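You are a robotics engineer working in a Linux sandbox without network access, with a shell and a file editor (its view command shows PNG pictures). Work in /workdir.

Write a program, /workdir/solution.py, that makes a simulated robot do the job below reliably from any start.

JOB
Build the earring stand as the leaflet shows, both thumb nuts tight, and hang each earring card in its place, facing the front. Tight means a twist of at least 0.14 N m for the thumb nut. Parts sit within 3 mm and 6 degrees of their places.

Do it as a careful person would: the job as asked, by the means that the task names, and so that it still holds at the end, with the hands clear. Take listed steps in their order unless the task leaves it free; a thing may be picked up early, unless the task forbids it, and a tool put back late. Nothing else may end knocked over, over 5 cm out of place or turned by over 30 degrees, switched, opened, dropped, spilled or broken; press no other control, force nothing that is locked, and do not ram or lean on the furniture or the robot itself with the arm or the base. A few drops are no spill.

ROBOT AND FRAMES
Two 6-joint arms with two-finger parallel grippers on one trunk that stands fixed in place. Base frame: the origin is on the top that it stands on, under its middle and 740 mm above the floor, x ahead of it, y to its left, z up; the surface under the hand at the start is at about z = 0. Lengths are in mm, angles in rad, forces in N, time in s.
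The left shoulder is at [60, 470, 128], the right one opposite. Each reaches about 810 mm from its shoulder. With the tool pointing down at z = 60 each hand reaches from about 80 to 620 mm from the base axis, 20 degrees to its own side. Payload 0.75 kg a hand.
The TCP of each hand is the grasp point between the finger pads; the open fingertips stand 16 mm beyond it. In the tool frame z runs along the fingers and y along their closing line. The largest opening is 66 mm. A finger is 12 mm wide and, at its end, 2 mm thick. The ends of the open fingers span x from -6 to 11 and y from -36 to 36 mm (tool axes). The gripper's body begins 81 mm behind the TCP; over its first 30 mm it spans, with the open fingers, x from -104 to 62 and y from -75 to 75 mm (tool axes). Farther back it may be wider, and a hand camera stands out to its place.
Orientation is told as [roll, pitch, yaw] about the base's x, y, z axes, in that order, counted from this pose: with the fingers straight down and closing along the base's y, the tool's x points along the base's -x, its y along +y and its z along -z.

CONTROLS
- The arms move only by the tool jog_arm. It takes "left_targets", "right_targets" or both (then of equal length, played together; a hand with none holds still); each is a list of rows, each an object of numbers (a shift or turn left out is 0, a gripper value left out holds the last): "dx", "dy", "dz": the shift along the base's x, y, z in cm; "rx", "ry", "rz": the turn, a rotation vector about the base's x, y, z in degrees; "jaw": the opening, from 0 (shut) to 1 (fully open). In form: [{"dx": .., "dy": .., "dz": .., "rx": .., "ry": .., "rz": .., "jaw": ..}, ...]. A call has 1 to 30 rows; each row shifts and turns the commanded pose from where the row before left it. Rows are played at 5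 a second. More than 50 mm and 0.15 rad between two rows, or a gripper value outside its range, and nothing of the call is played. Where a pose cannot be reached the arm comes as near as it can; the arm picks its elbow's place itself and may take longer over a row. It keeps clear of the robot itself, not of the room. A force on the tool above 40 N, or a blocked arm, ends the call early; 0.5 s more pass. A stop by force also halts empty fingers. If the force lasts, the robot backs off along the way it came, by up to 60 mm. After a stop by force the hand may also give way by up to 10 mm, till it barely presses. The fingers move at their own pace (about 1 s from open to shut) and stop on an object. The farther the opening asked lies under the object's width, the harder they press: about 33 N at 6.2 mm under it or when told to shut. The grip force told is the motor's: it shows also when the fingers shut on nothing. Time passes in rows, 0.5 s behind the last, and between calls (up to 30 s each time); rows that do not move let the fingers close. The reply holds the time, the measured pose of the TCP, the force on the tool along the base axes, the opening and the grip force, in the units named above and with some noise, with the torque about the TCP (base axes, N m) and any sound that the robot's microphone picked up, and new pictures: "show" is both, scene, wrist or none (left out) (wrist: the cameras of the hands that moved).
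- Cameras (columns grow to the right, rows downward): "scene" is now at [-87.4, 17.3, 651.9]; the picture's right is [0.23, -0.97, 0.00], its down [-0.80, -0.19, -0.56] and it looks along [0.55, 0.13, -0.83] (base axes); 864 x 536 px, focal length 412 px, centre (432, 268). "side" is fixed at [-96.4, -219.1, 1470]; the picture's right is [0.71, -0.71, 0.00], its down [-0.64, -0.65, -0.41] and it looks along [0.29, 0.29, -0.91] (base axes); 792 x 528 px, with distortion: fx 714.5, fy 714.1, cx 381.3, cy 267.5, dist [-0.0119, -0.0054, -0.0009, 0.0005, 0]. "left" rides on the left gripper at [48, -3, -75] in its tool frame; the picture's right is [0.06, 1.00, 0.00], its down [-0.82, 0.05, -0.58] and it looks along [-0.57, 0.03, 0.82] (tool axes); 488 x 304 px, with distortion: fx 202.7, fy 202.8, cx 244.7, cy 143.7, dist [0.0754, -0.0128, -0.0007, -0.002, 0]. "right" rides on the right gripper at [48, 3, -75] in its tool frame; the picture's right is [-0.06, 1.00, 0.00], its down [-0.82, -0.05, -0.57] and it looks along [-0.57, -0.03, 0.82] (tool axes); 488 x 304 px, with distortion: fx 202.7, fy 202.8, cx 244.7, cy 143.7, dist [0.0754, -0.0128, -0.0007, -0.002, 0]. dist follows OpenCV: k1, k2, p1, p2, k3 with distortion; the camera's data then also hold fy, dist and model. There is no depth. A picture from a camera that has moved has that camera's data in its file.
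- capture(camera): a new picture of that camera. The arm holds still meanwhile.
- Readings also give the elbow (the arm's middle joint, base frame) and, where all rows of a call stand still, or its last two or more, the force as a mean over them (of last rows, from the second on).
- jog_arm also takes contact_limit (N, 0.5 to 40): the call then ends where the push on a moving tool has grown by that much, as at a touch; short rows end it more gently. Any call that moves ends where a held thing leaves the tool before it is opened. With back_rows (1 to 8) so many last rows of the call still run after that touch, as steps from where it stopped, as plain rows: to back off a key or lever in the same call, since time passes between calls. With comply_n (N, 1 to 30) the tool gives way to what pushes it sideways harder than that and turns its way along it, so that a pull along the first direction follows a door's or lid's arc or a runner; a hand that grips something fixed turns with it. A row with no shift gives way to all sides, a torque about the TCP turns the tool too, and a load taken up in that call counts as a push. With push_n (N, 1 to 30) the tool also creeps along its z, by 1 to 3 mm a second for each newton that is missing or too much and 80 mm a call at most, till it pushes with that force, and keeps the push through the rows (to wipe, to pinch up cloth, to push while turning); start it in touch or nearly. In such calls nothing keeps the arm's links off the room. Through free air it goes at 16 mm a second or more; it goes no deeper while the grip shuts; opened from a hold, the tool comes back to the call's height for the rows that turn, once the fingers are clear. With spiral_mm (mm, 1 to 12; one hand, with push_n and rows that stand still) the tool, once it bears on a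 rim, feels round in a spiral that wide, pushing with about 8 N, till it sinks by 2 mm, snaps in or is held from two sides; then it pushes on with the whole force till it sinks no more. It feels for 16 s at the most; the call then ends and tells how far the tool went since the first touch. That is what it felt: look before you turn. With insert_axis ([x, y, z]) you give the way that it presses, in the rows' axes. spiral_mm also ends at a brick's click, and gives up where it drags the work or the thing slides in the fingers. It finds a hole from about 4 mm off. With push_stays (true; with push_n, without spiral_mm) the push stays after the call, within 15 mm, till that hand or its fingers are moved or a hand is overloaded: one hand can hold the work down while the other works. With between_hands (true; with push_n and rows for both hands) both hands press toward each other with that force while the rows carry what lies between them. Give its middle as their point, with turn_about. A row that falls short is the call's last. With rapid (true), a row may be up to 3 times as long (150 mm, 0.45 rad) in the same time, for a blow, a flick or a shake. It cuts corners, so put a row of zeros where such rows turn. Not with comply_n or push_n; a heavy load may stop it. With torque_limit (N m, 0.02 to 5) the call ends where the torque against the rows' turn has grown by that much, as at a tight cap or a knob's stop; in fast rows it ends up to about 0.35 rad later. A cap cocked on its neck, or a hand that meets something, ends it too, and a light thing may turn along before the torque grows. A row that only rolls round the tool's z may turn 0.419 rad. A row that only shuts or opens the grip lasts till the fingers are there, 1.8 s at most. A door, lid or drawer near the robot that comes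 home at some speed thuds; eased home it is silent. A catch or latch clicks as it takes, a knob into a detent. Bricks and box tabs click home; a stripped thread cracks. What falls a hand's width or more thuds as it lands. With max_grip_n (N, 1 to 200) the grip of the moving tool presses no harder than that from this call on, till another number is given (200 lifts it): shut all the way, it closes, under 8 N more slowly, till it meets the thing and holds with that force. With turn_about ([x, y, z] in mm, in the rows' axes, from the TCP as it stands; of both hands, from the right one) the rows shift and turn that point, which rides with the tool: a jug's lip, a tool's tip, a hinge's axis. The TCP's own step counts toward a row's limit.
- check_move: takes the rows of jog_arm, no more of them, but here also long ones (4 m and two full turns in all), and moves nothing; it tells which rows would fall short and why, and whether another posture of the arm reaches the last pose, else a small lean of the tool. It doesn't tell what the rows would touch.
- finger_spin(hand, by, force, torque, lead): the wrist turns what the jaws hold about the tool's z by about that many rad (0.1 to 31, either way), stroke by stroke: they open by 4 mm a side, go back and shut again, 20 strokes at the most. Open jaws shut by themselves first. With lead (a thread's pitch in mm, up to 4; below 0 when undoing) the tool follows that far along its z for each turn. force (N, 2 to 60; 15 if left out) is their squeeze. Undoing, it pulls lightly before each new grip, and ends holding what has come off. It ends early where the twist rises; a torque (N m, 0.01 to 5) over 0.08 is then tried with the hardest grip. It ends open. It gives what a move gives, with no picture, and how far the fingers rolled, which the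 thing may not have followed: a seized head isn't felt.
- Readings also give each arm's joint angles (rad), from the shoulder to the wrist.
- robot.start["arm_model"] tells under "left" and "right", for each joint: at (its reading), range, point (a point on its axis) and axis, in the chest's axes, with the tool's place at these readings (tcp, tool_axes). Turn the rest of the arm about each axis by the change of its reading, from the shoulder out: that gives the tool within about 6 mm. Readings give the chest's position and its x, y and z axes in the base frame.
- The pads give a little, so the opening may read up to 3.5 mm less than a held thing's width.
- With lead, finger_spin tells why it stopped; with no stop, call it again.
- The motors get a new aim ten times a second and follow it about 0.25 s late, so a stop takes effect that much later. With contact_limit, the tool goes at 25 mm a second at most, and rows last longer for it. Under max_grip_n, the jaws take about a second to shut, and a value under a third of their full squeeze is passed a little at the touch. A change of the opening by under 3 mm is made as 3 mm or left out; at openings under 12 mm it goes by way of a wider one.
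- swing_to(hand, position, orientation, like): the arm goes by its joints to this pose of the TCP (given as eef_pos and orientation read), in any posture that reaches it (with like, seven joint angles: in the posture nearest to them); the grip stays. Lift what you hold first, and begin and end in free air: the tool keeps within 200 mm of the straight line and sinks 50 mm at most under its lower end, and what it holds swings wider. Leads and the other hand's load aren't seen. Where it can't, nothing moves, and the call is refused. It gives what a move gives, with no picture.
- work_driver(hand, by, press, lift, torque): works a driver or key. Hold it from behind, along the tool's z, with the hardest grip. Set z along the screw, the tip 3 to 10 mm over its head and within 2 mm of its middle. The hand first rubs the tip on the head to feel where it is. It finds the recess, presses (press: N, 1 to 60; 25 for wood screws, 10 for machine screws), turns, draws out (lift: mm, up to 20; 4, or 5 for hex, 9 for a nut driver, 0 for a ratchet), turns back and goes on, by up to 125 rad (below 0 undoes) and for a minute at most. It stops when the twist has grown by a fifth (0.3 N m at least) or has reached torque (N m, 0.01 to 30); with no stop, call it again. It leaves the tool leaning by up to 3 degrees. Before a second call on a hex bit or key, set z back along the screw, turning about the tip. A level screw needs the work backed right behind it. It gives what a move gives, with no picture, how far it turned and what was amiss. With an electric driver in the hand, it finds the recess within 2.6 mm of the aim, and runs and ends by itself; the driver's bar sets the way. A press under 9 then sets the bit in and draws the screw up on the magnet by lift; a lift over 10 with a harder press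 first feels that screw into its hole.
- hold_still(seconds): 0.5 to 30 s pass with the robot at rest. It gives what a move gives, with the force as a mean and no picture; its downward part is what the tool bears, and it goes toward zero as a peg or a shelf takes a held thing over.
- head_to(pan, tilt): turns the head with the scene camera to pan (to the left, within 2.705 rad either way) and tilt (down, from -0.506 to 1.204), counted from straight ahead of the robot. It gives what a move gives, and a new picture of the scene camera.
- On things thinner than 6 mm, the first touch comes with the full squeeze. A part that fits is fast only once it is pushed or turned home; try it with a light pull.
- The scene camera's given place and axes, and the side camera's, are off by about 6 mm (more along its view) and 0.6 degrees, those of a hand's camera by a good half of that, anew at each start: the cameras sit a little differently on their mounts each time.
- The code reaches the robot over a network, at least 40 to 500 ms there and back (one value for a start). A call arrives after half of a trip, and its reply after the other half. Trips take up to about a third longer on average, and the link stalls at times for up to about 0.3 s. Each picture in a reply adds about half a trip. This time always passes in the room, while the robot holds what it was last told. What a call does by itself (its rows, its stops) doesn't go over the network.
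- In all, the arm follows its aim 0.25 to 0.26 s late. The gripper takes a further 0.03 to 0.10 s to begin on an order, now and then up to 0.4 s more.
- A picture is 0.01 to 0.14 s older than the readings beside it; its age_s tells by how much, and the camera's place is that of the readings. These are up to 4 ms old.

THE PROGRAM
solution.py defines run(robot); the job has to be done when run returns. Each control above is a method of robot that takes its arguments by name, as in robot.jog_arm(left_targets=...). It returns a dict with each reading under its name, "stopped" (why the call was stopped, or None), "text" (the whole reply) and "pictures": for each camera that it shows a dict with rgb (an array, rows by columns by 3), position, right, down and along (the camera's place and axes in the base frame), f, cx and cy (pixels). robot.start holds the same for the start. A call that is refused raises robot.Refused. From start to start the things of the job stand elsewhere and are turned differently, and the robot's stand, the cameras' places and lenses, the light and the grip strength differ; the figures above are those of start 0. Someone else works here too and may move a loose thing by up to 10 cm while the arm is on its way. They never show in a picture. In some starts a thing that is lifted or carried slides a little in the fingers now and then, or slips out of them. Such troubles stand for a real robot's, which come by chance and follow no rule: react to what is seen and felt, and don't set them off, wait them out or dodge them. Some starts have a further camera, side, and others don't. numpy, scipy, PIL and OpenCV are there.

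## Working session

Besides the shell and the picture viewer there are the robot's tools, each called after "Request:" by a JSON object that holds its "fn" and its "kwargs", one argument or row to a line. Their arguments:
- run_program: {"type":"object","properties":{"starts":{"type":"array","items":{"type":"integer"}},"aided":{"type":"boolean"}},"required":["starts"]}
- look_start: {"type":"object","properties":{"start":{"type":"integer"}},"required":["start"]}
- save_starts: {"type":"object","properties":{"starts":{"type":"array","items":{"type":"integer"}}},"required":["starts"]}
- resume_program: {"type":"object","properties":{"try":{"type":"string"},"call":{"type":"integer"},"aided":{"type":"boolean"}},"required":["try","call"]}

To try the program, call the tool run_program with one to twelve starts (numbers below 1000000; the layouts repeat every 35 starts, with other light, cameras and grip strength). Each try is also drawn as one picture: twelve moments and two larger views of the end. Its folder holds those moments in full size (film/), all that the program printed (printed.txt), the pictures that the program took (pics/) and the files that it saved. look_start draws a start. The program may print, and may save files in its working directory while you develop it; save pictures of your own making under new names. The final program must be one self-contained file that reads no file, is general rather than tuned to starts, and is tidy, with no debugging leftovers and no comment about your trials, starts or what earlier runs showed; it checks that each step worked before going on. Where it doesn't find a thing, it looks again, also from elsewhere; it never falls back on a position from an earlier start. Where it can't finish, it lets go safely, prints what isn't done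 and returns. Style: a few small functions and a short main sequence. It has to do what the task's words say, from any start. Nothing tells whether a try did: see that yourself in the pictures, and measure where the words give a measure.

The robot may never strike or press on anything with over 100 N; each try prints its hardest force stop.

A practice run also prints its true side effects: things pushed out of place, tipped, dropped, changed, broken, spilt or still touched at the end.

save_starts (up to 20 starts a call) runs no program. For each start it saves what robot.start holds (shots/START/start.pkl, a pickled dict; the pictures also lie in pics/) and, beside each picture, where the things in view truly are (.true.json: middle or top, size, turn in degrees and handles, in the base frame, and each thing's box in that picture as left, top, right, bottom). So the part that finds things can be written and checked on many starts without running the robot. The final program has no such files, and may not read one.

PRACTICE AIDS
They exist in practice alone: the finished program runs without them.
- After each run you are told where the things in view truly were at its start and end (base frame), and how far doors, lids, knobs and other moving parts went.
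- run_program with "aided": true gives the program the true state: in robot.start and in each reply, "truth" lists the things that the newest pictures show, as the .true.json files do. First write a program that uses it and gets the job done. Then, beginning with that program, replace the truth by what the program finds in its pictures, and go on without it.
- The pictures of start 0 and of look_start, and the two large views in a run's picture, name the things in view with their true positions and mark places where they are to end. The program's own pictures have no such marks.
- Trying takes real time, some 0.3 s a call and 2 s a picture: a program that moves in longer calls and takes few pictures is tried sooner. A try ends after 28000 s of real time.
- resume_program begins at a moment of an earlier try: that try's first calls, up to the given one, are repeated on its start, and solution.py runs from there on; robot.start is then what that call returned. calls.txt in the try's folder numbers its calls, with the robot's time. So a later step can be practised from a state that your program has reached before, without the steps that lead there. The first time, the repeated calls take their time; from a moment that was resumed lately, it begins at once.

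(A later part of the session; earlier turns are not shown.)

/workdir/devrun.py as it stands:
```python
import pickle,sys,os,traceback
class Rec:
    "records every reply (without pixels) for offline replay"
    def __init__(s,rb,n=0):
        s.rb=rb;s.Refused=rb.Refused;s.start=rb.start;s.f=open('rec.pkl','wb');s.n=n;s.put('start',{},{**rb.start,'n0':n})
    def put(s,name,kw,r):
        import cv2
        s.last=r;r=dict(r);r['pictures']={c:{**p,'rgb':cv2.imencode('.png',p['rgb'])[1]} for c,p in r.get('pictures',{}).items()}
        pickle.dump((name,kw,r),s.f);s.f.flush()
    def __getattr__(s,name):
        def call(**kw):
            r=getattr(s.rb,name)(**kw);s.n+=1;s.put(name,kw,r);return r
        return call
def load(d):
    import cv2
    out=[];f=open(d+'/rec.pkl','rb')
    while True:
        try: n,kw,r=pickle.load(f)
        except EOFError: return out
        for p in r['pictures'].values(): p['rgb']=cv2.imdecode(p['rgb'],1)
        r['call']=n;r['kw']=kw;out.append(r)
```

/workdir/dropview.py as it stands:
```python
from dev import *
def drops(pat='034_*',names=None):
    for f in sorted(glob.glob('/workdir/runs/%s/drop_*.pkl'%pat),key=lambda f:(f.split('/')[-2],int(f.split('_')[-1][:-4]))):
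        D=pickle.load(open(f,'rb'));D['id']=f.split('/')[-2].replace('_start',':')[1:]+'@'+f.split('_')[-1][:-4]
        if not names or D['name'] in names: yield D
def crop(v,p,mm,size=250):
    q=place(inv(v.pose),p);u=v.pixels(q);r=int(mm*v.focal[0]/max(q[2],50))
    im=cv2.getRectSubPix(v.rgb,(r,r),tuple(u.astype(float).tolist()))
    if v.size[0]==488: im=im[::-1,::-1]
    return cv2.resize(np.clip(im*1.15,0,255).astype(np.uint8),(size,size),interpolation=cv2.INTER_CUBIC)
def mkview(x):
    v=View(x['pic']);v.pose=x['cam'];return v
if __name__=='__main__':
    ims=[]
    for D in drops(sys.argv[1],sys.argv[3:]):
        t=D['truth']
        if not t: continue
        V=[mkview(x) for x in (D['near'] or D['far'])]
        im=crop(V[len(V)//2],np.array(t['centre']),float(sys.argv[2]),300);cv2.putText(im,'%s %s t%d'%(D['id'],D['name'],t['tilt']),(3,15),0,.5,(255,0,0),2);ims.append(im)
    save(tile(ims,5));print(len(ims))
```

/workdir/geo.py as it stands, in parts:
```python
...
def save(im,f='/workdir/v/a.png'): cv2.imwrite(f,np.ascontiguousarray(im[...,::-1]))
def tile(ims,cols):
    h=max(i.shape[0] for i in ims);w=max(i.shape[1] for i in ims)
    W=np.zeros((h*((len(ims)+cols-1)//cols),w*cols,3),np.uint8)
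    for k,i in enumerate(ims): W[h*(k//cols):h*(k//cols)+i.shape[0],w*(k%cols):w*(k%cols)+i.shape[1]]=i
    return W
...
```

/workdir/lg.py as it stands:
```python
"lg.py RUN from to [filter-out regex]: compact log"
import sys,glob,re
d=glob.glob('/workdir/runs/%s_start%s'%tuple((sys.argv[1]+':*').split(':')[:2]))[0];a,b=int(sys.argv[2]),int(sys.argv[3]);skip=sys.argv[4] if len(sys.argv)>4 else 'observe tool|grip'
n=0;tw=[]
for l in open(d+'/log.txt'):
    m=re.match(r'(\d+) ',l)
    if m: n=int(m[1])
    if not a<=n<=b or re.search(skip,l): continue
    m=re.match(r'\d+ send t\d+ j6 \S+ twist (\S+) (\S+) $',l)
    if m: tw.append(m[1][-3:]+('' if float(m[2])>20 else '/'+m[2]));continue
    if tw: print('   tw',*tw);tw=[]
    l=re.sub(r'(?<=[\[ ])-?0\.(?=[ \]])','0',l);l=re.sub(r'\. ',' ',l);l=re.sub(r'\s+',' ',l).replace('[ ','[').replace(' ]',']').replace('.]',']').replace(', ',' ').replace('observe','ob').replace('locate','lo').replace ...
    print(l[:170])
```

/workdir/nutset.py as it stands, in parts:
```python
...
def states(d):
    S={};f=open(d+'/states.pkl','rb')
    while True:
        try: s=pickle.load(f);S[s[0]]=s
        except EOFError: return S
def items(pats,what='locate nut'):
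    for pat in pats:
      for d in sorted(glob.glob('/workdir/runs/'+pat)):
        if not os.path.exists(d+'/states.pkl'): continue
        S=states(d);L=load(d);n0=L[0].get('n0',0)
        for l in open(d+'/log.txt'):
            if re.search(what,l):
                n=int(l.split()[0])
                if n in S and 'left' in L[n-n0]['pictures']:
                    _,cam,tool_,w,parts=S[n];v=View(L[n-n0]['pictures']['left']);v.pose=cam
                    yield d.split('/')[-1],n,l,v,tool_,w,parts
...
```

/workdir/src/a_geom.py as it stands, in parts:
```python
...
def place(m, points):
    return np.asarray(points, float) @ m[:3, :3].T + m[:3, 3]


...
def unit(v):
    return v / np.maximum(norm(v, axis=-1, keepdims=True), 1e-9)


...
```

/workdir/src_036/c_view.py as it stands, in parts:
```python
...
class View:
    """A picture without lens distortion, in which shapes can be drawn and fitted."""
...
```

Request:
{"fn": "run_program", "kwargs": {
  "starts": [16,18,21,19],
  "aided": true
}}

```text
start 16: the program ran to its end; ended at 224 s after 73 calls; force stops 0; side effects: es side1 is still touched; picture: runs/037_start16/film.png
truly, at the start (base frame, mm): earring stand base middle [389.0, 194.0, 18.0], turned 17.0 degrees; stepped side middle [363.0, 514.0, 84.0], turned -92.0 degrees; stepped side middle [362.0, 474.0, 84.0], turned -92.0 degrees; card rail middle [351.0, 360.0, 32.0], turned -2.0 degrees; card rail middle [351.0, 386.0, 32.0], turned -2.0 degrees; card rail middle [352.0, 412.0, 32.0], turned -2.0 degrees; stall sign middle [353.0, 438.0, 45.0], turned -2.0 degrees; earring card middle [416.0, -39.0, 31.0], turned -96.0 degrees; earring card middle [366.0, 23.0, 31.0], turned -96.0 degrees; earring card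 middle [465.0, -101.0, 31.0], turned -96.0 degrees; earring card middle [354.0, -88.0, 31.0], turned -96.0 degrees; earring card middle [422.0, 17.0, 31.0], turned -96.0 degrees; earring card middle [472.0, -45.0, 31.0], turned -96.0 degrees; earring card middle [410.0, -95.0, 31.0], turned -96.0 degrees; earring card middle [360.0, -33.0, 31.0], turned -96.0 degrees; earring card middle [478.0, 11.0, 31.0], turned -96.0 degrees
truly, at the end (base frame, mm): earring stand base middle [389.0, 184.0, 18.0], turned 16.0 degrees; stepped side middle [363.0, 514.0, 84.0], turned -92.0 degrees; stepped side middle [358.0, 122.0, 148.0], turned 176.0 degrees; card rail middle [345.0, 360.0, 32.0], turned -2.0 degrees; card rail middle [352.0, 392.0, 36.0], turned -7.0 degrees; card rail middle [408.0, 405.0, 33.0], turned -1.0 degrees; stall sign middle [344.0, 439.0, 45.0], turned -2.0 degrees; earring card middle [416.0, -39.0, 31.0], turned -96.0 degrees; earring card middle [366.0, 23.0, 31.0], turned -96.0 degrees; earring card middle [465.0, -101.0, 31.0], turned -96.0 degrees; earring card middle [354.0, -88.0, 31.0], turned -96.0 degrees; earring card middle [422.0, 17.0, 31.0], turned -96.0 degrees; earring card middle [472.0, -45.0, 31.0], turned -96.0 degrees; earring card middle [410.0, -95.0, 31.0], turned -96.0 degrees; earring card middle [360.0, -33.0, 31.0], turned -96.0 degrees; earring card middle [478.0, 11.0, 31.0], turned -96.0 degrees
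["CRASH Trouble('the right hand does not get hold of the side')"]

start 18: the program ran to its end; ended at 331 s after 129 calls; force stops 0; side effects: none; picture: runs/037_start18/film.png
truly, at the start (base frame, mm): earring stand base middle [423.0, 195.0, 18.0], turned -90.0 degrees; stepped side middle [354.0, 512.0, 84.0], turned -96.0 degrees; stepped side middle [350.0, 473.0, 84.0], turned -96.0 degrees; card rail middle [330.0, 360.0, 32.0], turned -6.0 degrees; card rail middle [332.0, 386.0, 32.0], turned -6.0 degrees; card rail middle [335.0, 412.0, 32.0], turned -6.0 degrees; stall sign middle [338.0, 438.0, 45.0], turned -6.0 degrees; earring card middle [438.0, -47.0, 31.0], turned -90.0 degrees; earring card middle [382.0, 9.0, 31.0], turned -90.0 degrees; earring card middle [495.0, -102.0, 31.0], turned -90.0 degrees; earring card middle [383.0, -103.0, 31.0], turned -90.0 degrees; earring card middle [438.0, 9.0, 31.0], turned -90.0 degrees; earring card middle [494.0, -46.0, 31.0], turned -90.0 degrees; earring card middle [439.0, -103.0, 31.0], turned -90.0 degrees; earring card middle [382.0, -47.0, 31.0], turned -90.0 degrees; earring card middle [494.0, 10.0, 31.0], turned -90.0 degrees
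truly, at the end (base frame, mm): earring stand base middle [423.0, 195.0, 18.0], turned -90.0 degrees; stepped side middle [425.0, 280.0, 84.0], turned -90.0 degrees; stepped side middle [426.0, 110.0, 84.0], turned -90.0 degrees; card rail middle [400.0, 195.0, 74.0], turned 90.0 degrees; card rail middle [332.0, 386.0, 32.0], turned -6.0 degrees; card rail middle [335.0, 412.0, 32.0], turned -6.0 degrees; stall sign middle [338.0, 438.0, 45.0], turned -6.0 degrees; earring card middle [438.0, -47.0, 31.0], turned -90.0 degrees; earring card middle [382.0, 9.0, 31.0], turned -90.0 degrees; earring card middle [495.0, -102.0, 31.0], turned -90.0 degrees; earring card middle [383.0, -103.0, 31.0], turned -90.0 degrees; earring card middle [438.0, 9.0, 31.0], turned -90.0 degrees; earring card middle [494.0, -46.0, 31.0], turned -90.0 degrees; earring card middle [439.0, -103.0, 31.0], turned -90.0 degrees; earring card middle [382.0, -47.0, 31.0], turned -90.0 degrees; earring card middle [494.0, 10.0, 31.0], turned -90.0 degrees
['recovered 4']

start 21: the program ran to its end; ended at 215 s after 85 calls; force stops 1, the hardest at 51 N; side effects: es rail0 is still touched; picture: runs/037_start21/film.png
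truly, at the start (base frame, mm): earring stand base middle [279.0, 196.0, 18.0], turned -171.0 degrees; stepped side middle [294.0, 501.0, 84.0], turned -86.0 degrees; stepped side middle [296.0, 462.0, 84.0], turned -86.0 degrees; card rail middle [296.0, 347.0, 32.0], turned 4.0 degrees; card rail middle [295.0, 373.0, 32.0], turned 4.0 degrees; card rail middle [293.0, 399.0, 32.0], turned 4.0 degrees; stall sign middle [291.0, 425.0, 45.0], turned 4.0 degrees; earring card middle [413.0, -10.0, 31.0], turned -92.0 degrees; earring card middle [358.0, 47.0, 31.0], turned -92.0 degrees; earring card middle [467.0, -68.0, 31.0], turned -92.0 degrees; earring card middle [355.0, -65.0, 31.0], turned -92.0 degrees; earring card middle [414.0, 46.0, 31.0], turned -92.0 degrees; earring card middle [469.0, -12.0, 31.0], turned -92.0 degrees; earring card middle [411.0, -66.0, 31.0], turned -92.0 degrees; earring card middle [357.0, -9.0, 31.0], turned -92.0 degrees; earring card middle [470.0, 44.0, 31.0], turned -92.0 degrees
truly, at the end (base frame, mm): earring stand base middle [279.0, 195.0, 18.0], turned -171.0 degrees; stepped side middle [363.0, 207.0, 84.0], turned -171.0 degrees; stepped side middle [195.0, 180.0, 84.0], turned -171.0 degrees; card rail middle [297.0, 346.0, 32.0], turned 4.0 degrees; card rail middle [294.0, 373.0, 32.0], turned 4.0 degrees; card rail middle [292.0, 399.0, 32.0], turned 4.0 degrees; stall sign middle [269.0, 304.0, 11.0], turned 7.0 degrees; earring card middle [413.0, -10.0, 31.0], turned -92.0 degrees; earring card middle [358.0, 47.0, 31.0], turned -92.0 degrees; earring card middle [467.0, -68.0, 31.0], turned -92.0 degrees; earring card middle [355.0, -65.0, 31.0], turned -92.0 degrees; earring card middle [414.0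, 46.0, 31.0], turned -92.0 degrees; earring card middle [469.0, -12.0, 31.0], turned -92.0 degrees; earring card middle [411.0, -66.0, 31.0], turned -92.0 degrees; earring card middle [357.0, -9.0, 31.0], turned -92.0 degrees; earring card middle [470.0, 44.0, 31.0], turned -92.0 degrees
["CRASH Trouble('a move was cut short: stopped in row 4 (left hand): the force on the tool passed its limit at 51 N (the readings are from after the stop); the commanded pose is now the measured one')"]

start 19: the program ran to its end; ended at 227 s after 95 calls; force stops 1, the hardest at 54 N; side effects: es rail2 is still touched; picture: runs/037_start19/film.png
truly, at the start (base frame, mm): earring stand base middle [367.0, 173.0, 18.0], turned -180.0 degrees; stepped side middle [424.0, 464.0, 84.0], turned -94.0 degrees; stepped side middle [421.0, 424.0, 84.0], turned -94.0 degrees; card rail middle [405.0, 311.0, 32.0], turned -4.0 degrees; card rail middle [407.0, 336.0, 32.0], turned -4.0 degrees; card rail middle [409.0, 362.0, 32.0], turned -4.0 degrees; stall sign middle [411.0, 388.0, 45.0], turned -4.0 degrees; earring card middle [419.0, -29.0, 31.0], turned -101.0 degrees; earring card middle [375.0, 37.0, 31.0], turned -101.0 degrees; earring card middle [463.0, -94.0, 31.0], turned -101.0 degrees; earring card middle [353.0, -73.0, 31.0], turned -101.0 degrees; earring card middle [430.0, 26.0, 31.0], turned -101.0 degrees; earring card middle [474.0, -39.0, 31.0], turned -101.0 degrees; earring card middle [408.0, -84.0, 31.0], turned -101.0 degrees; earring card middle [364.0, -18.0, 31.0], turned -101.0 degrees; earring card middle [485.0, 15.0, 31.0], turned -101.0 degrees
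truly, at the end (base frame, mm): earring stand base middle [368.0, 173.0, 18.0], turned -180.0 degrees; stepped side middle [461.0, 170.0, 85.0], turned -179.0 degrees; stepped side middle [291.0, 170.0, 85.0], turned -179.0 degrees; card rail middle [405.0, 311.0, 32.0], turned -4.0 degrees; card rail middle [407.0, 337.0, 32.0], turned -4.0 degrees; card rail middle [382.0, 119.0, 131.0], turned 0.0 degrees; stall sign middle [410.0, 388.0, 45.0], turned -4.0 degrees; earring card middle [419.0, -29.0, 31.0], turned -101.0 degrees; earring card middle [410.0, 123.0, 21.0], turned 134.0 degrees; earring card middle [463.0, -94.0, 31.0], turned -101.0 degrees; earring card middle [353.0, -73.0, 31.0], turned -101.0 degrees; earring card middle [430.0, 26.0, 31.0], turned -101.0 degrees; earring card middle [474.0, -39.0, 31.0], turned -101.0 degrees; earring card middle [408.0, -84.0, 31.0], turned -101.0 degrees; earring card middle [364.0, -18.0, 31.0], turned -101.0 degrees; earring card middle [485.0, 15.0, 31.0], turned -101.0 degrees
["CRASH Trouble('a move was cut short: stopped in row 14 (left hand): the force on the tool passed its limit at 54 N (the readings are from after the stop); the commanded pose is now the measured one')"]
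```

```bash
cd /workdir; python3 lg.py 037:18 38 200 'observe (tool|rack|tray)|grip' | cut -c1-130 | head -90
```

```text
39 t95 r5 [389 280 105] err [-0.1 -0.5 -0.7] [0.1 0.2 0.1] F [0.4 0.3 -1.6] w 24.0 
39 STEP 4 
40 t97 r7 [275 367 76] err [0.2 -0.5 0.2] [-0.1 -0.4 0.3] F [1.1 0.3 -1.2] w 11.1 
41 lo rail rack True 0.89/95 [-0.4 0 0 -0.1 0 0] 
42 t100 r6 [333 359 76] err [-0.8 0.8 -0.1] [0 0 -0.3] F [-1.5 1.1 -0.9] w 11.1 
44 t102 r2 [333 360 62] err [-0.9 0.1 -0.7] [0.1 0.2 -0.1] F [-0.1 0.5 0.0] w 11.1 
45 t104 r3 [334 359 46] err [0.4 -0.2 0.1] [0.2 0.2 0] F [1.0 -0.3 1.8] w 11.1 
47 t107 r3 [334 360 68] err [0.5 0.4 0.2] [0.1 0 0.3] F [-0.1 0.6 -2.0] w 1.8 
48 TROUBLE injected drop 
49 t113 r3 [402 231 150] err [-0.3 -0.7 -1.1] [0 0.3 -0.3] F [-0.5 0.5 -1.4] w 0.0 
50 t117 r15 [465 344 226] err [0.7 0.7 1.5] [-0.1 -0.4 0.1] F [-1.9 0.8 -1.4] w 66.0 
51 ob stand 0.72 [1 -0.1 -0.9] [-0.4 0.4 0.2] 
52 t122 r9 [384 420 227] err [0.6 0.4 1.8] [0.1 0 -0.3] F [2.0 -0.3 1.7] w 66.0 
53 ob stand 0.67 [-0.5 0.4 0.4] [0.2 0 0] 
54 t128 r13 [275 385 225] err [-1.6 0.8 0.8] [-0.1 -0.7 0.2] F [0.8 0.4 0.9] w 66.0 
55 ob stand 0.70 [-1.2 0.4 0.1] [0.2 0.1 0] 
56 t133 r15 [254 273 225] err [-1 -0.1 0.1] [-0.1 0 0] F [-1.4 1.5 -1.2] w 66.0 
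57 ob stand 0.75 [-1.6 -0.4 1.3] [0 0 0.1] 
58 t138 r10 [338 198 224] err [-1.6 -0.1 0.3] [0 0 -0.2] F [-1.4 2.1 -0.7] w 66.0 
59 ob stand 0.73 [-0.6 -0.7 0.5] [-0.1 0.1 0.1] 
60 t142 r7 [415 209 225] err [0.1 -0.1 0.8] [-0.2 -0.2 0.1] F [-1.9 2.9 -1.3] w 66.0 
61 ob stand 0.67 [-0.6 -2.1 1] [-0.2 0 0.2] 
63 t166 r44 [402 337 156] err [1.9 1.4 -1.6] [0.2 0.1 0.1] F [1.3 -1.0 -0.7] w 66.0 
64 ob stand 0.76 [0.1 -1.2 -0.4] [-0.2 0.1 -0.1] 
65 t172 r14 [340 370 160] err [0.4 0.9 0.4] [0 -0.3 -0.1] F [1.4 -0.4 0.1] w 66.0 
66 ob stand 0.73 [0.5 0.6 -0.8] [0.1 -0.1 0] 
67 t178 r19 [309 308 160] err [2 0.3 0.3] [-0.1 -0.1 0.2] F [-1.4 0.3 0.0] w 66.0 
68 ob stand 0.76 [-0.4 0 0.8] [0.1 0.1 -0.1] 
69 t184 r14 [366 275 157] err [0 0.1 -1.4] [-0.3 0.1 0.1] F [-1.2 0.9 -1.3] w 66.0 
70 ob stand 0.70 [-1 -0.9 0.3] [-0.2 0.1 0.1] 
SEARCH 6 4 0.94 1.59 [np.float64(1.16) np.float64(1.12) np.float64(1.17) np.float64(1.18) np.float64(1.02) np.float64(1.04) np.flo
TRUE ('card rail' array([1. -1. -1]) 90) 
70 FOUND 
HOLD 12 20 [8 14 10 -16 -119 119] (np.float64(7.500000000000021) 90) 
71 t200 r18 [302 301 301] err [0 0.4 -0.1] [-0.2 -0.2 -0.2] F [1.8 -1.1 1.6] w 66.0 
75 t209 r11 [163 45 322] err [0.9 2.5 0.1] [0 0.2 0.1] F [-0.6 2.9 -0.8] w 66.0 
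76 ob vise 0.92 [2.1 -0.7 6] [-1.3 2.8 2.4] 
77 t215 r21 [274 61 316] err [0.7 1.1 -1] [0 -0.4 0] F [-0.1 -0.5 0.5] w 66.0 
78 ob vise 0.88 [-0.3 0.1 0.9] [0.5 0.1 -0.6] 
79 t221 r18 [301 301 302] err [0.7 0.1 1.4] [0.1 -0.1 -0.2] F [1.4 -1.8 1.2] w 66.0 
81 r t225 r6 [212 -38 231] err [0.6 -0.2 -6.3] [-0.5 0.6 -0.2] F [2.0 2.2 -0.3] w 39.9 
83 t232 r10 [349 322 106] err [0.4 -0.4 -0.5] [0 0 0.1] F [-0.4 -0.5 1.1] w 32.1 
84 ob stray 0.84 [-1 -0.9 -0.2] [-0.3 0 0.5] 
85 t234 r3 [352 321 87] err [0.6 0.4 -0.1] [-0.2 -0.3 0.2] F [0.0 0.8 1.4] w 32.1 
86 t236 r6 [354 320 69] err [0 1.4 -0.4] [0.1 0.3 0.3] F [0.3 0.0 0.9] w 32.1 
88 t240 r6 [355 320 100] err [1.5 -0.1 0.9] [-0.2 -0.2 0.2] F [-0.9 -0.1 -1.9] w 18.9 
89 t245 r22 [279 169 265] err [1.6 0.4 -0.3] [0.2 -0.1 0] F [-1.1 1.0 -1.4] w 18.9 
90 lo rail tool True 0.70/99 [-1.2 -0.7 -1 -0.3 -0.1 1.4] 
94 t254 r6 [267 127 257] err [0.3 1.2 0.7] [0.1 -0.3 0.3] F [-1.1 2.8 -1.1] w 18.9 
95 t256 r4 [260 103 256] err [1.1 0.7 0.2] [0.1 -0.3 0.3] F [-1.0 2.5 -1.7] w 18.9 
98 t261 r5 [261 114 295] err [-0.4 1.7 0.1] [0 0.1 0.1] F [-1.4 1.8 -2.8] w 32.7 
99 t266 r16 [331 301 330] err [0.7 -0.1 -0.6] [0 0 -0.1] F [2.3 -1.8 1.7] w 65.7 
   tw .04/2.1
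101 t273 r10 [200 132 319] err [-0.3 1.3 1.5] [-0.4 0.2 0.1] F [0.7 -1.2 1.2] w 65.7 
102 ob stray 0.65 [-7.8 0.2 0.7] [1.7 -2.2 2] 
103 t280 r23 [325 134 313] err [-0.5 0.8 -0.4] [0.3 -0.1 0.1] F [-2.2 1.1 -1.2] w 65.7 
104 ob stray 0.75 [0.9 -1 -0.6] [0 0.7 -0.7] 
104 UP 
105 t283 r8 [283 142 285] err [1.1 0.3 -1.7] [0.2 0 -0.1] F [1.7 -3.3 1.0] w 11.1 
106 ob stray 0.84 [-0.4 0.8 -0.1] [-0.2 0.3 -0.1] 
106 lo rail stray True 0.84/92 [0 0 0 0.1 0 0] 
107 t286 r6 [262 91 286] err [0.4 0.4 0.8] [0.1 0 -0.1] F [-1.3 2.4 -1.5] w 11.1 
108 ob stray 0.82 [0 0.1 -0.3] [0 0 -0.1] 
109 t288 r2 [262 91 271] err [-0.3 0.1 -1.8] [0.2 0.2 -0.1] F [1.2 -2.7 1.7] w 11.1 
110 t290 r3 [264 90 253] err [0.5 -0.6 -1.9] [0 0.2 0] F [1.4 -3.3 1.5] w 11.1 
113 t294 r3 [263 90 275] err [0 -0.1 -0.2] [0 0.1 0] F [-1.6 3.2 -1.9] w 1.8 
115 r t298 r6 [209 -38 228] err [-0.8 -0.1 -6.6] [0.4 0 -1.5] F [0.8 1.2 -0.7] w 40.2 
117 t305 r10 [402 233 119] err [-0.5 1.3 1.6] [-0.2 -0.2 0.1] F [0.2 -0.2 1.1] w 1.8 
118 ob stand 0.81 [1.5 -1.4 -0.1] [0 0 -0.1] 
119 t307 r5 [405 193 112] err [0.7 0.4 0.6] [0.2 0.1 0] F [-2.1 1.7 -0.5] w 1.8 
120 ob stand 0.92 [0 -0.3 0.4] [0 0 0.1] 
121 t309 r1 [405 192 107] err [1 0 1.4] [-0.2 -0.3 0.1] F [-0.3 0.2 1.2] w 1.8 
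122 t310 r1 [404 192 104] err [-0.5 0.2 -1.1] [0.2 0.3 0.1] F [0.3 0.0 0.7] w 1.8 
123 t314 r13 [405 192 93] err [1.5 -0.1 1.9] [0 -0.2 0] F [1.8 -1.5 3.2] w 1.8 
124 t321 r28 [400 192 85] err [0.1 0.3 1.9] [0 -0.2 0.1] F [-0.9 0.1 8.0] w 1.8 
125 t322 r1 [401 193 87] err [1 0.5 1.5] [0 -0.1 0] F [-1.8 0.6 -0.9] w 1.8 
127 t325 r5 [403 194 119] err [1.2 0.7 -2.9] [0.3 0.3 -0.1] F [0.1 0.0 -2.2] w 13.8 
128 t330 r19 [359 196 155] err [-0.4 -0.7 0.1] [-0.2 0.2 0.2] F [2.1 -1.1 0.4] w 66.0 
129 ob stand 0.78 [-0.1 0.7 1.1] [-0.3 -0.3 -0.3] 
129 lo rail stand True 0.86/155 [0.2 -0.3 -0.2 -0.5 0 0] 
```

View /workdir/runs/037_start18/film.png

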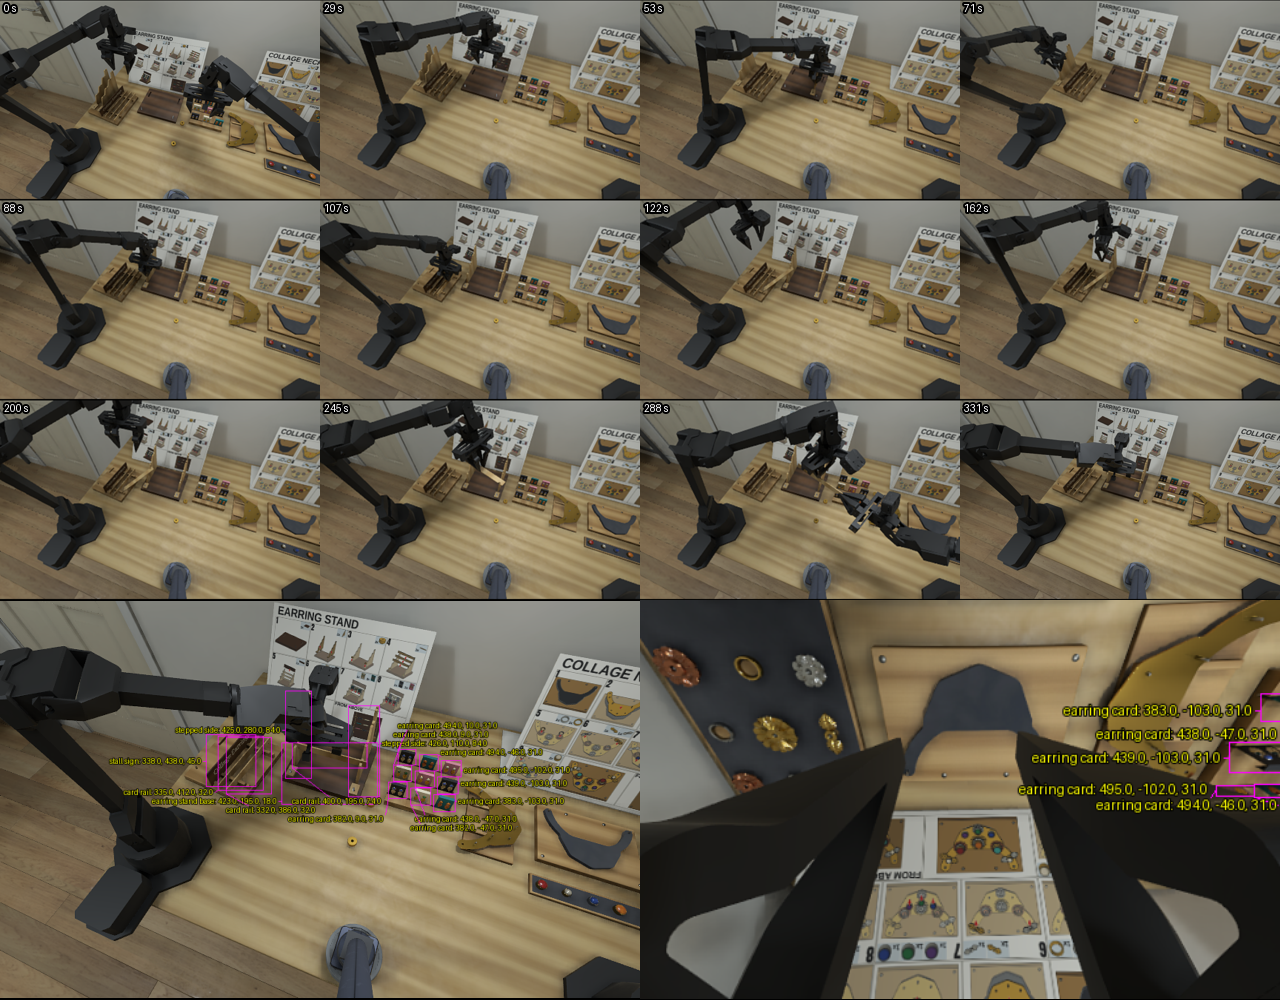

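```bash
cd /workdir
for s in 16 21 19; do echo == $s; grep -v 'observe \(tool\|rack\|tray\|stand\)' runs/037_start$s/log.txt | sed -n '/SEARCH/,$p' | sed 's/np.float64//g; s/  */ /g' | grep -v '^ \|Traceback' | cut -c1-150; done; python3 ov.py 037:16 c=4 s=1 $(grep -h 'observe stray\|locate side tool' runs/037_start16/log.txt | cut -d' ' -f1) 44 46 48 50
```

```text
== 16
SEARCH 6 4 0.39 0.73 [(0.97), (0.96), (0.41), (0.41), (0.45), (0.34), (0.39), (0.22)] 90.0
TRUE ('stepped side', array([-4., 3., -0.]), 90)
38 FOUND
HOLD 81 21 [ 14. 77. 124. 0. -75. 0.] ((0.0), 105)
39 l t150 rows 15 [299. 294. 303.] err [-1. 0.3 -0.2] [-0.1 0.1 0.5] F [1.9, -0.6, 0.5] w 65.5 
40 grip (30,) 30.1 0.0
43 l t160 rows 11 [155. 40. 322.] err [-2.7 0.3 0.7] [-0.4 0.6 0.4] F [0.8, 2.0, -2.1] w 65.5 
44 observe vise 0.86 [ 4.2 20.4 -2. ] [-1.4 0.4 -2.2]
45 l t166 rows 21 [276. 55. 322.] err [ 1.1 -0. -0.4] [ 0.4 -0.1 0.2] F [-0.5, 0.5, -0.2] w 65.5 
46 observe vise 0.23 [0. 0. 0.] [-0. -0. -0.]
46 observe vise 0.69 [-5.2 10.1 -3.3] [-1.6 -0.6 0. ]
47 l t172 rows 18 [302. 295. 302.] err [-0.3 -0.7 0. ] [-0.2 -0.1 -0.2] F [1.5, -1.1, 2.1] w 65.5 
48 grip (40,) 39.9 0.0
49 r t176 rows 6 [207. -37. 231.] err [-4. 0.6 -6.3] [-0.5 0.5 0.9] F [0.7, 2.1, 0.1] w 39.9 
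51 l t184 rows 18 [515. 511. 48.] err [-0.3 0.1 -1.7] [-0.2 -0. 0. ] F [-0.2, 0.5, 0.5] w 32.5 
52 observe stray 0.90 [-2. 1.2 1.9] [0.2 0.1 0.4]
53 l t186 rows 3 [507. 510. 26.] err [-0.5 -0.2 -6.1] [-0.3 0.6 -0.1] F [3.5, 0.0, -0.1] w 32.5 
54 l t187 rows 1 [506. 511. 27.] err [-1.5 0.9 -5. ] [0.1 0.8 0.1] F [3.3, -0.3, -1.0] w 32.5 
55 l t189 rows 1 [506. 511. 27.] err [-1.5 0.2 -5.1] [-0. 0.7 0.1] F [2.1, 0.0, -1.2] w 32.5 
56 l t191 rows 5 [503. 511. 19.] err [ 2.2 -1.7 3.6] [-0.1 -0.7 -0.1] F [4.1, -1.4, 5.2] w 32.5 
57 grip (0, 200) 20.6 27.6
58 l t194 rows 7 [502. 511. 44.] err [ 0.2 -0.2 -5.7] [-0.1 0.6 0.2] F [1.0, 0.7, -3.0] w 20.6 
59 TRUE base moved [ 0. -10. -1.]
60 l t202 rows 19 [346. 40. 231.] err [-0.1 -1.4 0.5] [-0.2 0.2 -0.2] F [-2.3, 4.0, -2.3] w 18.5 
61 locate side tool False 0.08/59 [ 0. 0. 0. 0. -0. 0.]
62 grip (30,) 30.1 0.1
65 l t211 rows 5 [329. 2. 220.] err [ 0.7 0.6 -5.2] [0.3 0.2 0.2] F [3.5, -3.8, 0.6] w 18.5 
66 l t213 rows 1 [328. 1. 220.] err [-0.9 0.1 -5. ] [ 0.4 0.2 -0.2] F [-1.8, 2.9, -3.3] w 18.5 
67 l t214 rows 1 [327. 3. 225.] err [-1.7 1.3 -0.8] [ 0.3 0.4 -0.3] F [-2.8, 4.5, -2.4] w 18.5 
68 l t216 rows 5 [319. -21. 221.] err [ 0.6 0.4 -5.2] [ 0.7 0.5 -0.1] F [0.8, -0.4, -1.1] w 18.5 
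69 l t217 rows 1 [320. -22. 223.] err [ 1.1 -0.4 -3.2] [0.3 0.2 0. ] F [2.5, -2.3, 0.5] w 18.5 
70 l t218 rows 1 [319. -21. 224.] err [ 0.6 0.1 -1.6] [0.2 0.1 0.1] F [2.8, -4.6, 1.3] w 18.5 
71 grip (0,) 0.0 22.3
72 grip (30,) 30.1 0.0
73 l t224 rows 7 [347. 43. 221.] err [-0.2 0.9 -3.1] [ 0.5 0.2 -0.1] F [0.7, -1.9, -0.2] w 18.5 
dev.Trouble: injected drop

During handling of the above exception, another exception occurred:

dev.Trouble: the right hand does not get hold of the side

== 21
SEARCH 6 4 0.38 0.7 [(0.9), (0.88), (0.88), (0.83), (0.84), (0.84), (0.85)] 70.0
TRUE ('stall sign', array([-2., -0., -1.]), 70)
70 FOUND
HOLD 201 46 [ -4. -15. 23. -90. 0. 0.] ((0.0), -90)
71 l t184 rows 20 [302. 299. 301.] err [-0.4 -0.4 -0.2] [ 0.1 0.2 -0.1] F [2.0, -1.5, 0.9] w 65.9 
72 grip (30,) 30.1 0.0
75 l t193 rows 11 [162. 43. 323.] err [-1.1 1. 1.8] [-0. 0.4 0.2] F [-0.2, 2.1, -1.7] w 65.9 
76 observe vise 0.92 [-1.4 -3.4 -4.8] [ 0.8 -0.5 -1.5]
77 l t198 rows 21 [275. 59. 318.] err [ 0.8 1.3 -0.1] [ 0.1 -0.2 0.1] F [-0.6, 0.1, 0.4] w 65.9 
78 observe vise 0.91 [-2.9 2.2 0. ] [-0.2 -0.2 -0.8]
79 l t204 rows 18 [301. 300. 302.] err [-0.7 0.2 1.5] [-0. -0.1 -0.1] F [1.9, -0.5, 1.6] w 65.9 
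80 grip (40,) 40.0 0.0
81 r t207 rows 6 [207. -36. 230.] err [-2.6 1.2 -7. ] [-0.6 -0.3 0.3] F [0.0, 2.2, -0.1] w 40.0 
83 l t213 rows 12 [270. 321. 66.] err [ 1.4 -1.4 8.4] [-0.9 -0.6 0.2] F [-9.3, 5.2, 30.7] w 57.1 
84 observe stray 0.70 [-3.4 1.9 0.3] [-0.2 0.7 -0. ]
85 send t215 j6 13 twist 0.02 57.9 stopped in row 4 (left hand): the force on the tool passed its limit at 51 
dev.Trouble: injected drop

During handling of the above exception, another exception occurred:

dev.Trouble: a move was cut short: stopped in row 4 (left hand): the force on the tool passed its limit at 51 N (the readings are from after the stop)

== 19
SEARCH 5 2 1.06 1.52 [(0.95), (0.67), (0.69), (0.8), (0.68), (0.69), (0.82), (0.81)] 87.0
TRUE ('earring card', array([-4., -1., -0.]), 85)
82 FOUND
HOLD 666 36 [ -0. 12. 4. 80. 80. -62.] ((0.0), 75)
83 l t196 rows 10 [307. 300. 300.] err [-2.4 0.1 0.1] [-0.1 -0.1 0. ] F [2.5, -1.1, 1.0] w 66.0 
84 grip (30,) 29.9 0.0
87 l t205 rows 11 [163. 37. 326.] err [ 0.9 1. -0. ] [-0. 0.3 0.3] F [0.4, 2.4, -2.7] w 66.0 
88 observe vise 0.89 [-5.9 7.2 -5.2] [ 0.5 -2.3 -2.7]
89 l t211 rows 21 [280. 55. 311.] err [ 1.4 0.9 -0.5] [-0. -0.3 0.2] F [0.8, -0.2, 1.2] w 66.0 
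90 observe vise 0.88 [-5.3 9.1 1.3] [-0.3 -0.5 -1. ]
91 l t216 rows 18 [310. 300. 302.] err [0.5 0.6 1.7] [-0. -0.3 -0. ] F [1.7, -1.8, 1.7] w 66.0 
92 grip (40,) 40.0 0.1
93 r t219 rows 6 [208. -37. 229.] err [-2.4 0.5 -7.7] [-0.5 0.2 -0.3] F [1.5, 2.5, -0.9] w 40.0 
95 send t226 j6 73 twist -0.04 47.8 stopped in row 14 (left hand): the force on the tool passed its limit at 54
dev.Trouble: injected drop

During handling of the above exception, another exception occurred:

dev.Trouble: a move was cut short: stopped in row 14 (left hand): the force on the tool passed its limit at 54 N (the readings are from after the stop
```

View /workdir/runs/037_start16/film.png

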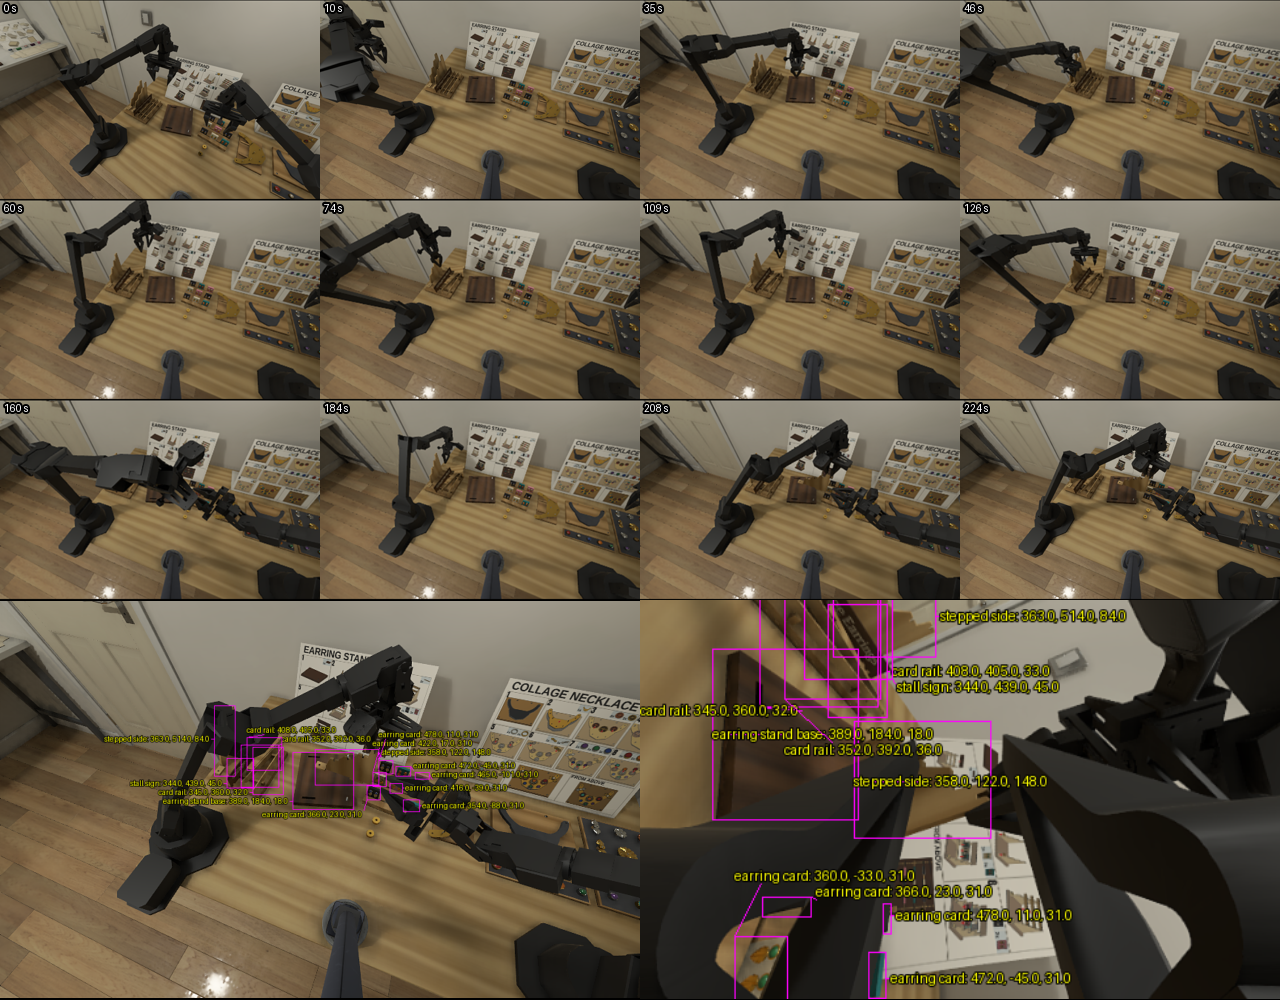

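```bash
cd /workdir; cat > t40.py <<'E'
from nutset import *
from dropview import crop
ims={1:[],-1:[]}
for d in sorted(glob.glob('runs/03[57]_*')):
    if not os.path.exists(d+'/states.pkl'): continue
    S=states(d);L=load(d);best={}
    for n,(_,cam,tool_,w,parts) in S.items():
        for k,f,m in parts:
            if k=='sign' and f=='rack' and 'left' in L[n]['pictures']:
                if n>45: continue
                p=place(m,(0,0,30));e=cam[:3,3]-p;q=place(inv(cam),p);side=int(np.sign(e@m[:3,1]))
                sc=abs(unit(e)@m[:3,1])/norm(e)*(q[2]>0)*(abs(q[0]/q[2])<.9)*(-.65<q[1]/q[2]<.05)
                if sc>best.get(side,(0,))[0]: best[side]=(sc,n,cam,p)
    for side,(sc,n,cam,p) in best.items():
        v=View(L[n]['pictures']['left']);v.pose=cam;im=crop(v,p,230,300);im=np.clip(im*1.3,0,255).astype(np.uint8);cv2.putText(im,'%s %d %+d'%(d[5:],n,side),(3,15),0,.5,(255,0,0),2);ims[side].append((sc,im))
save(tile([im for s in (1,-1) for sc,im in sorted(ims[s],key=lambda t:-t[0])[:4]],4))
E
python3 t40.py
```

```text
(no output)
```

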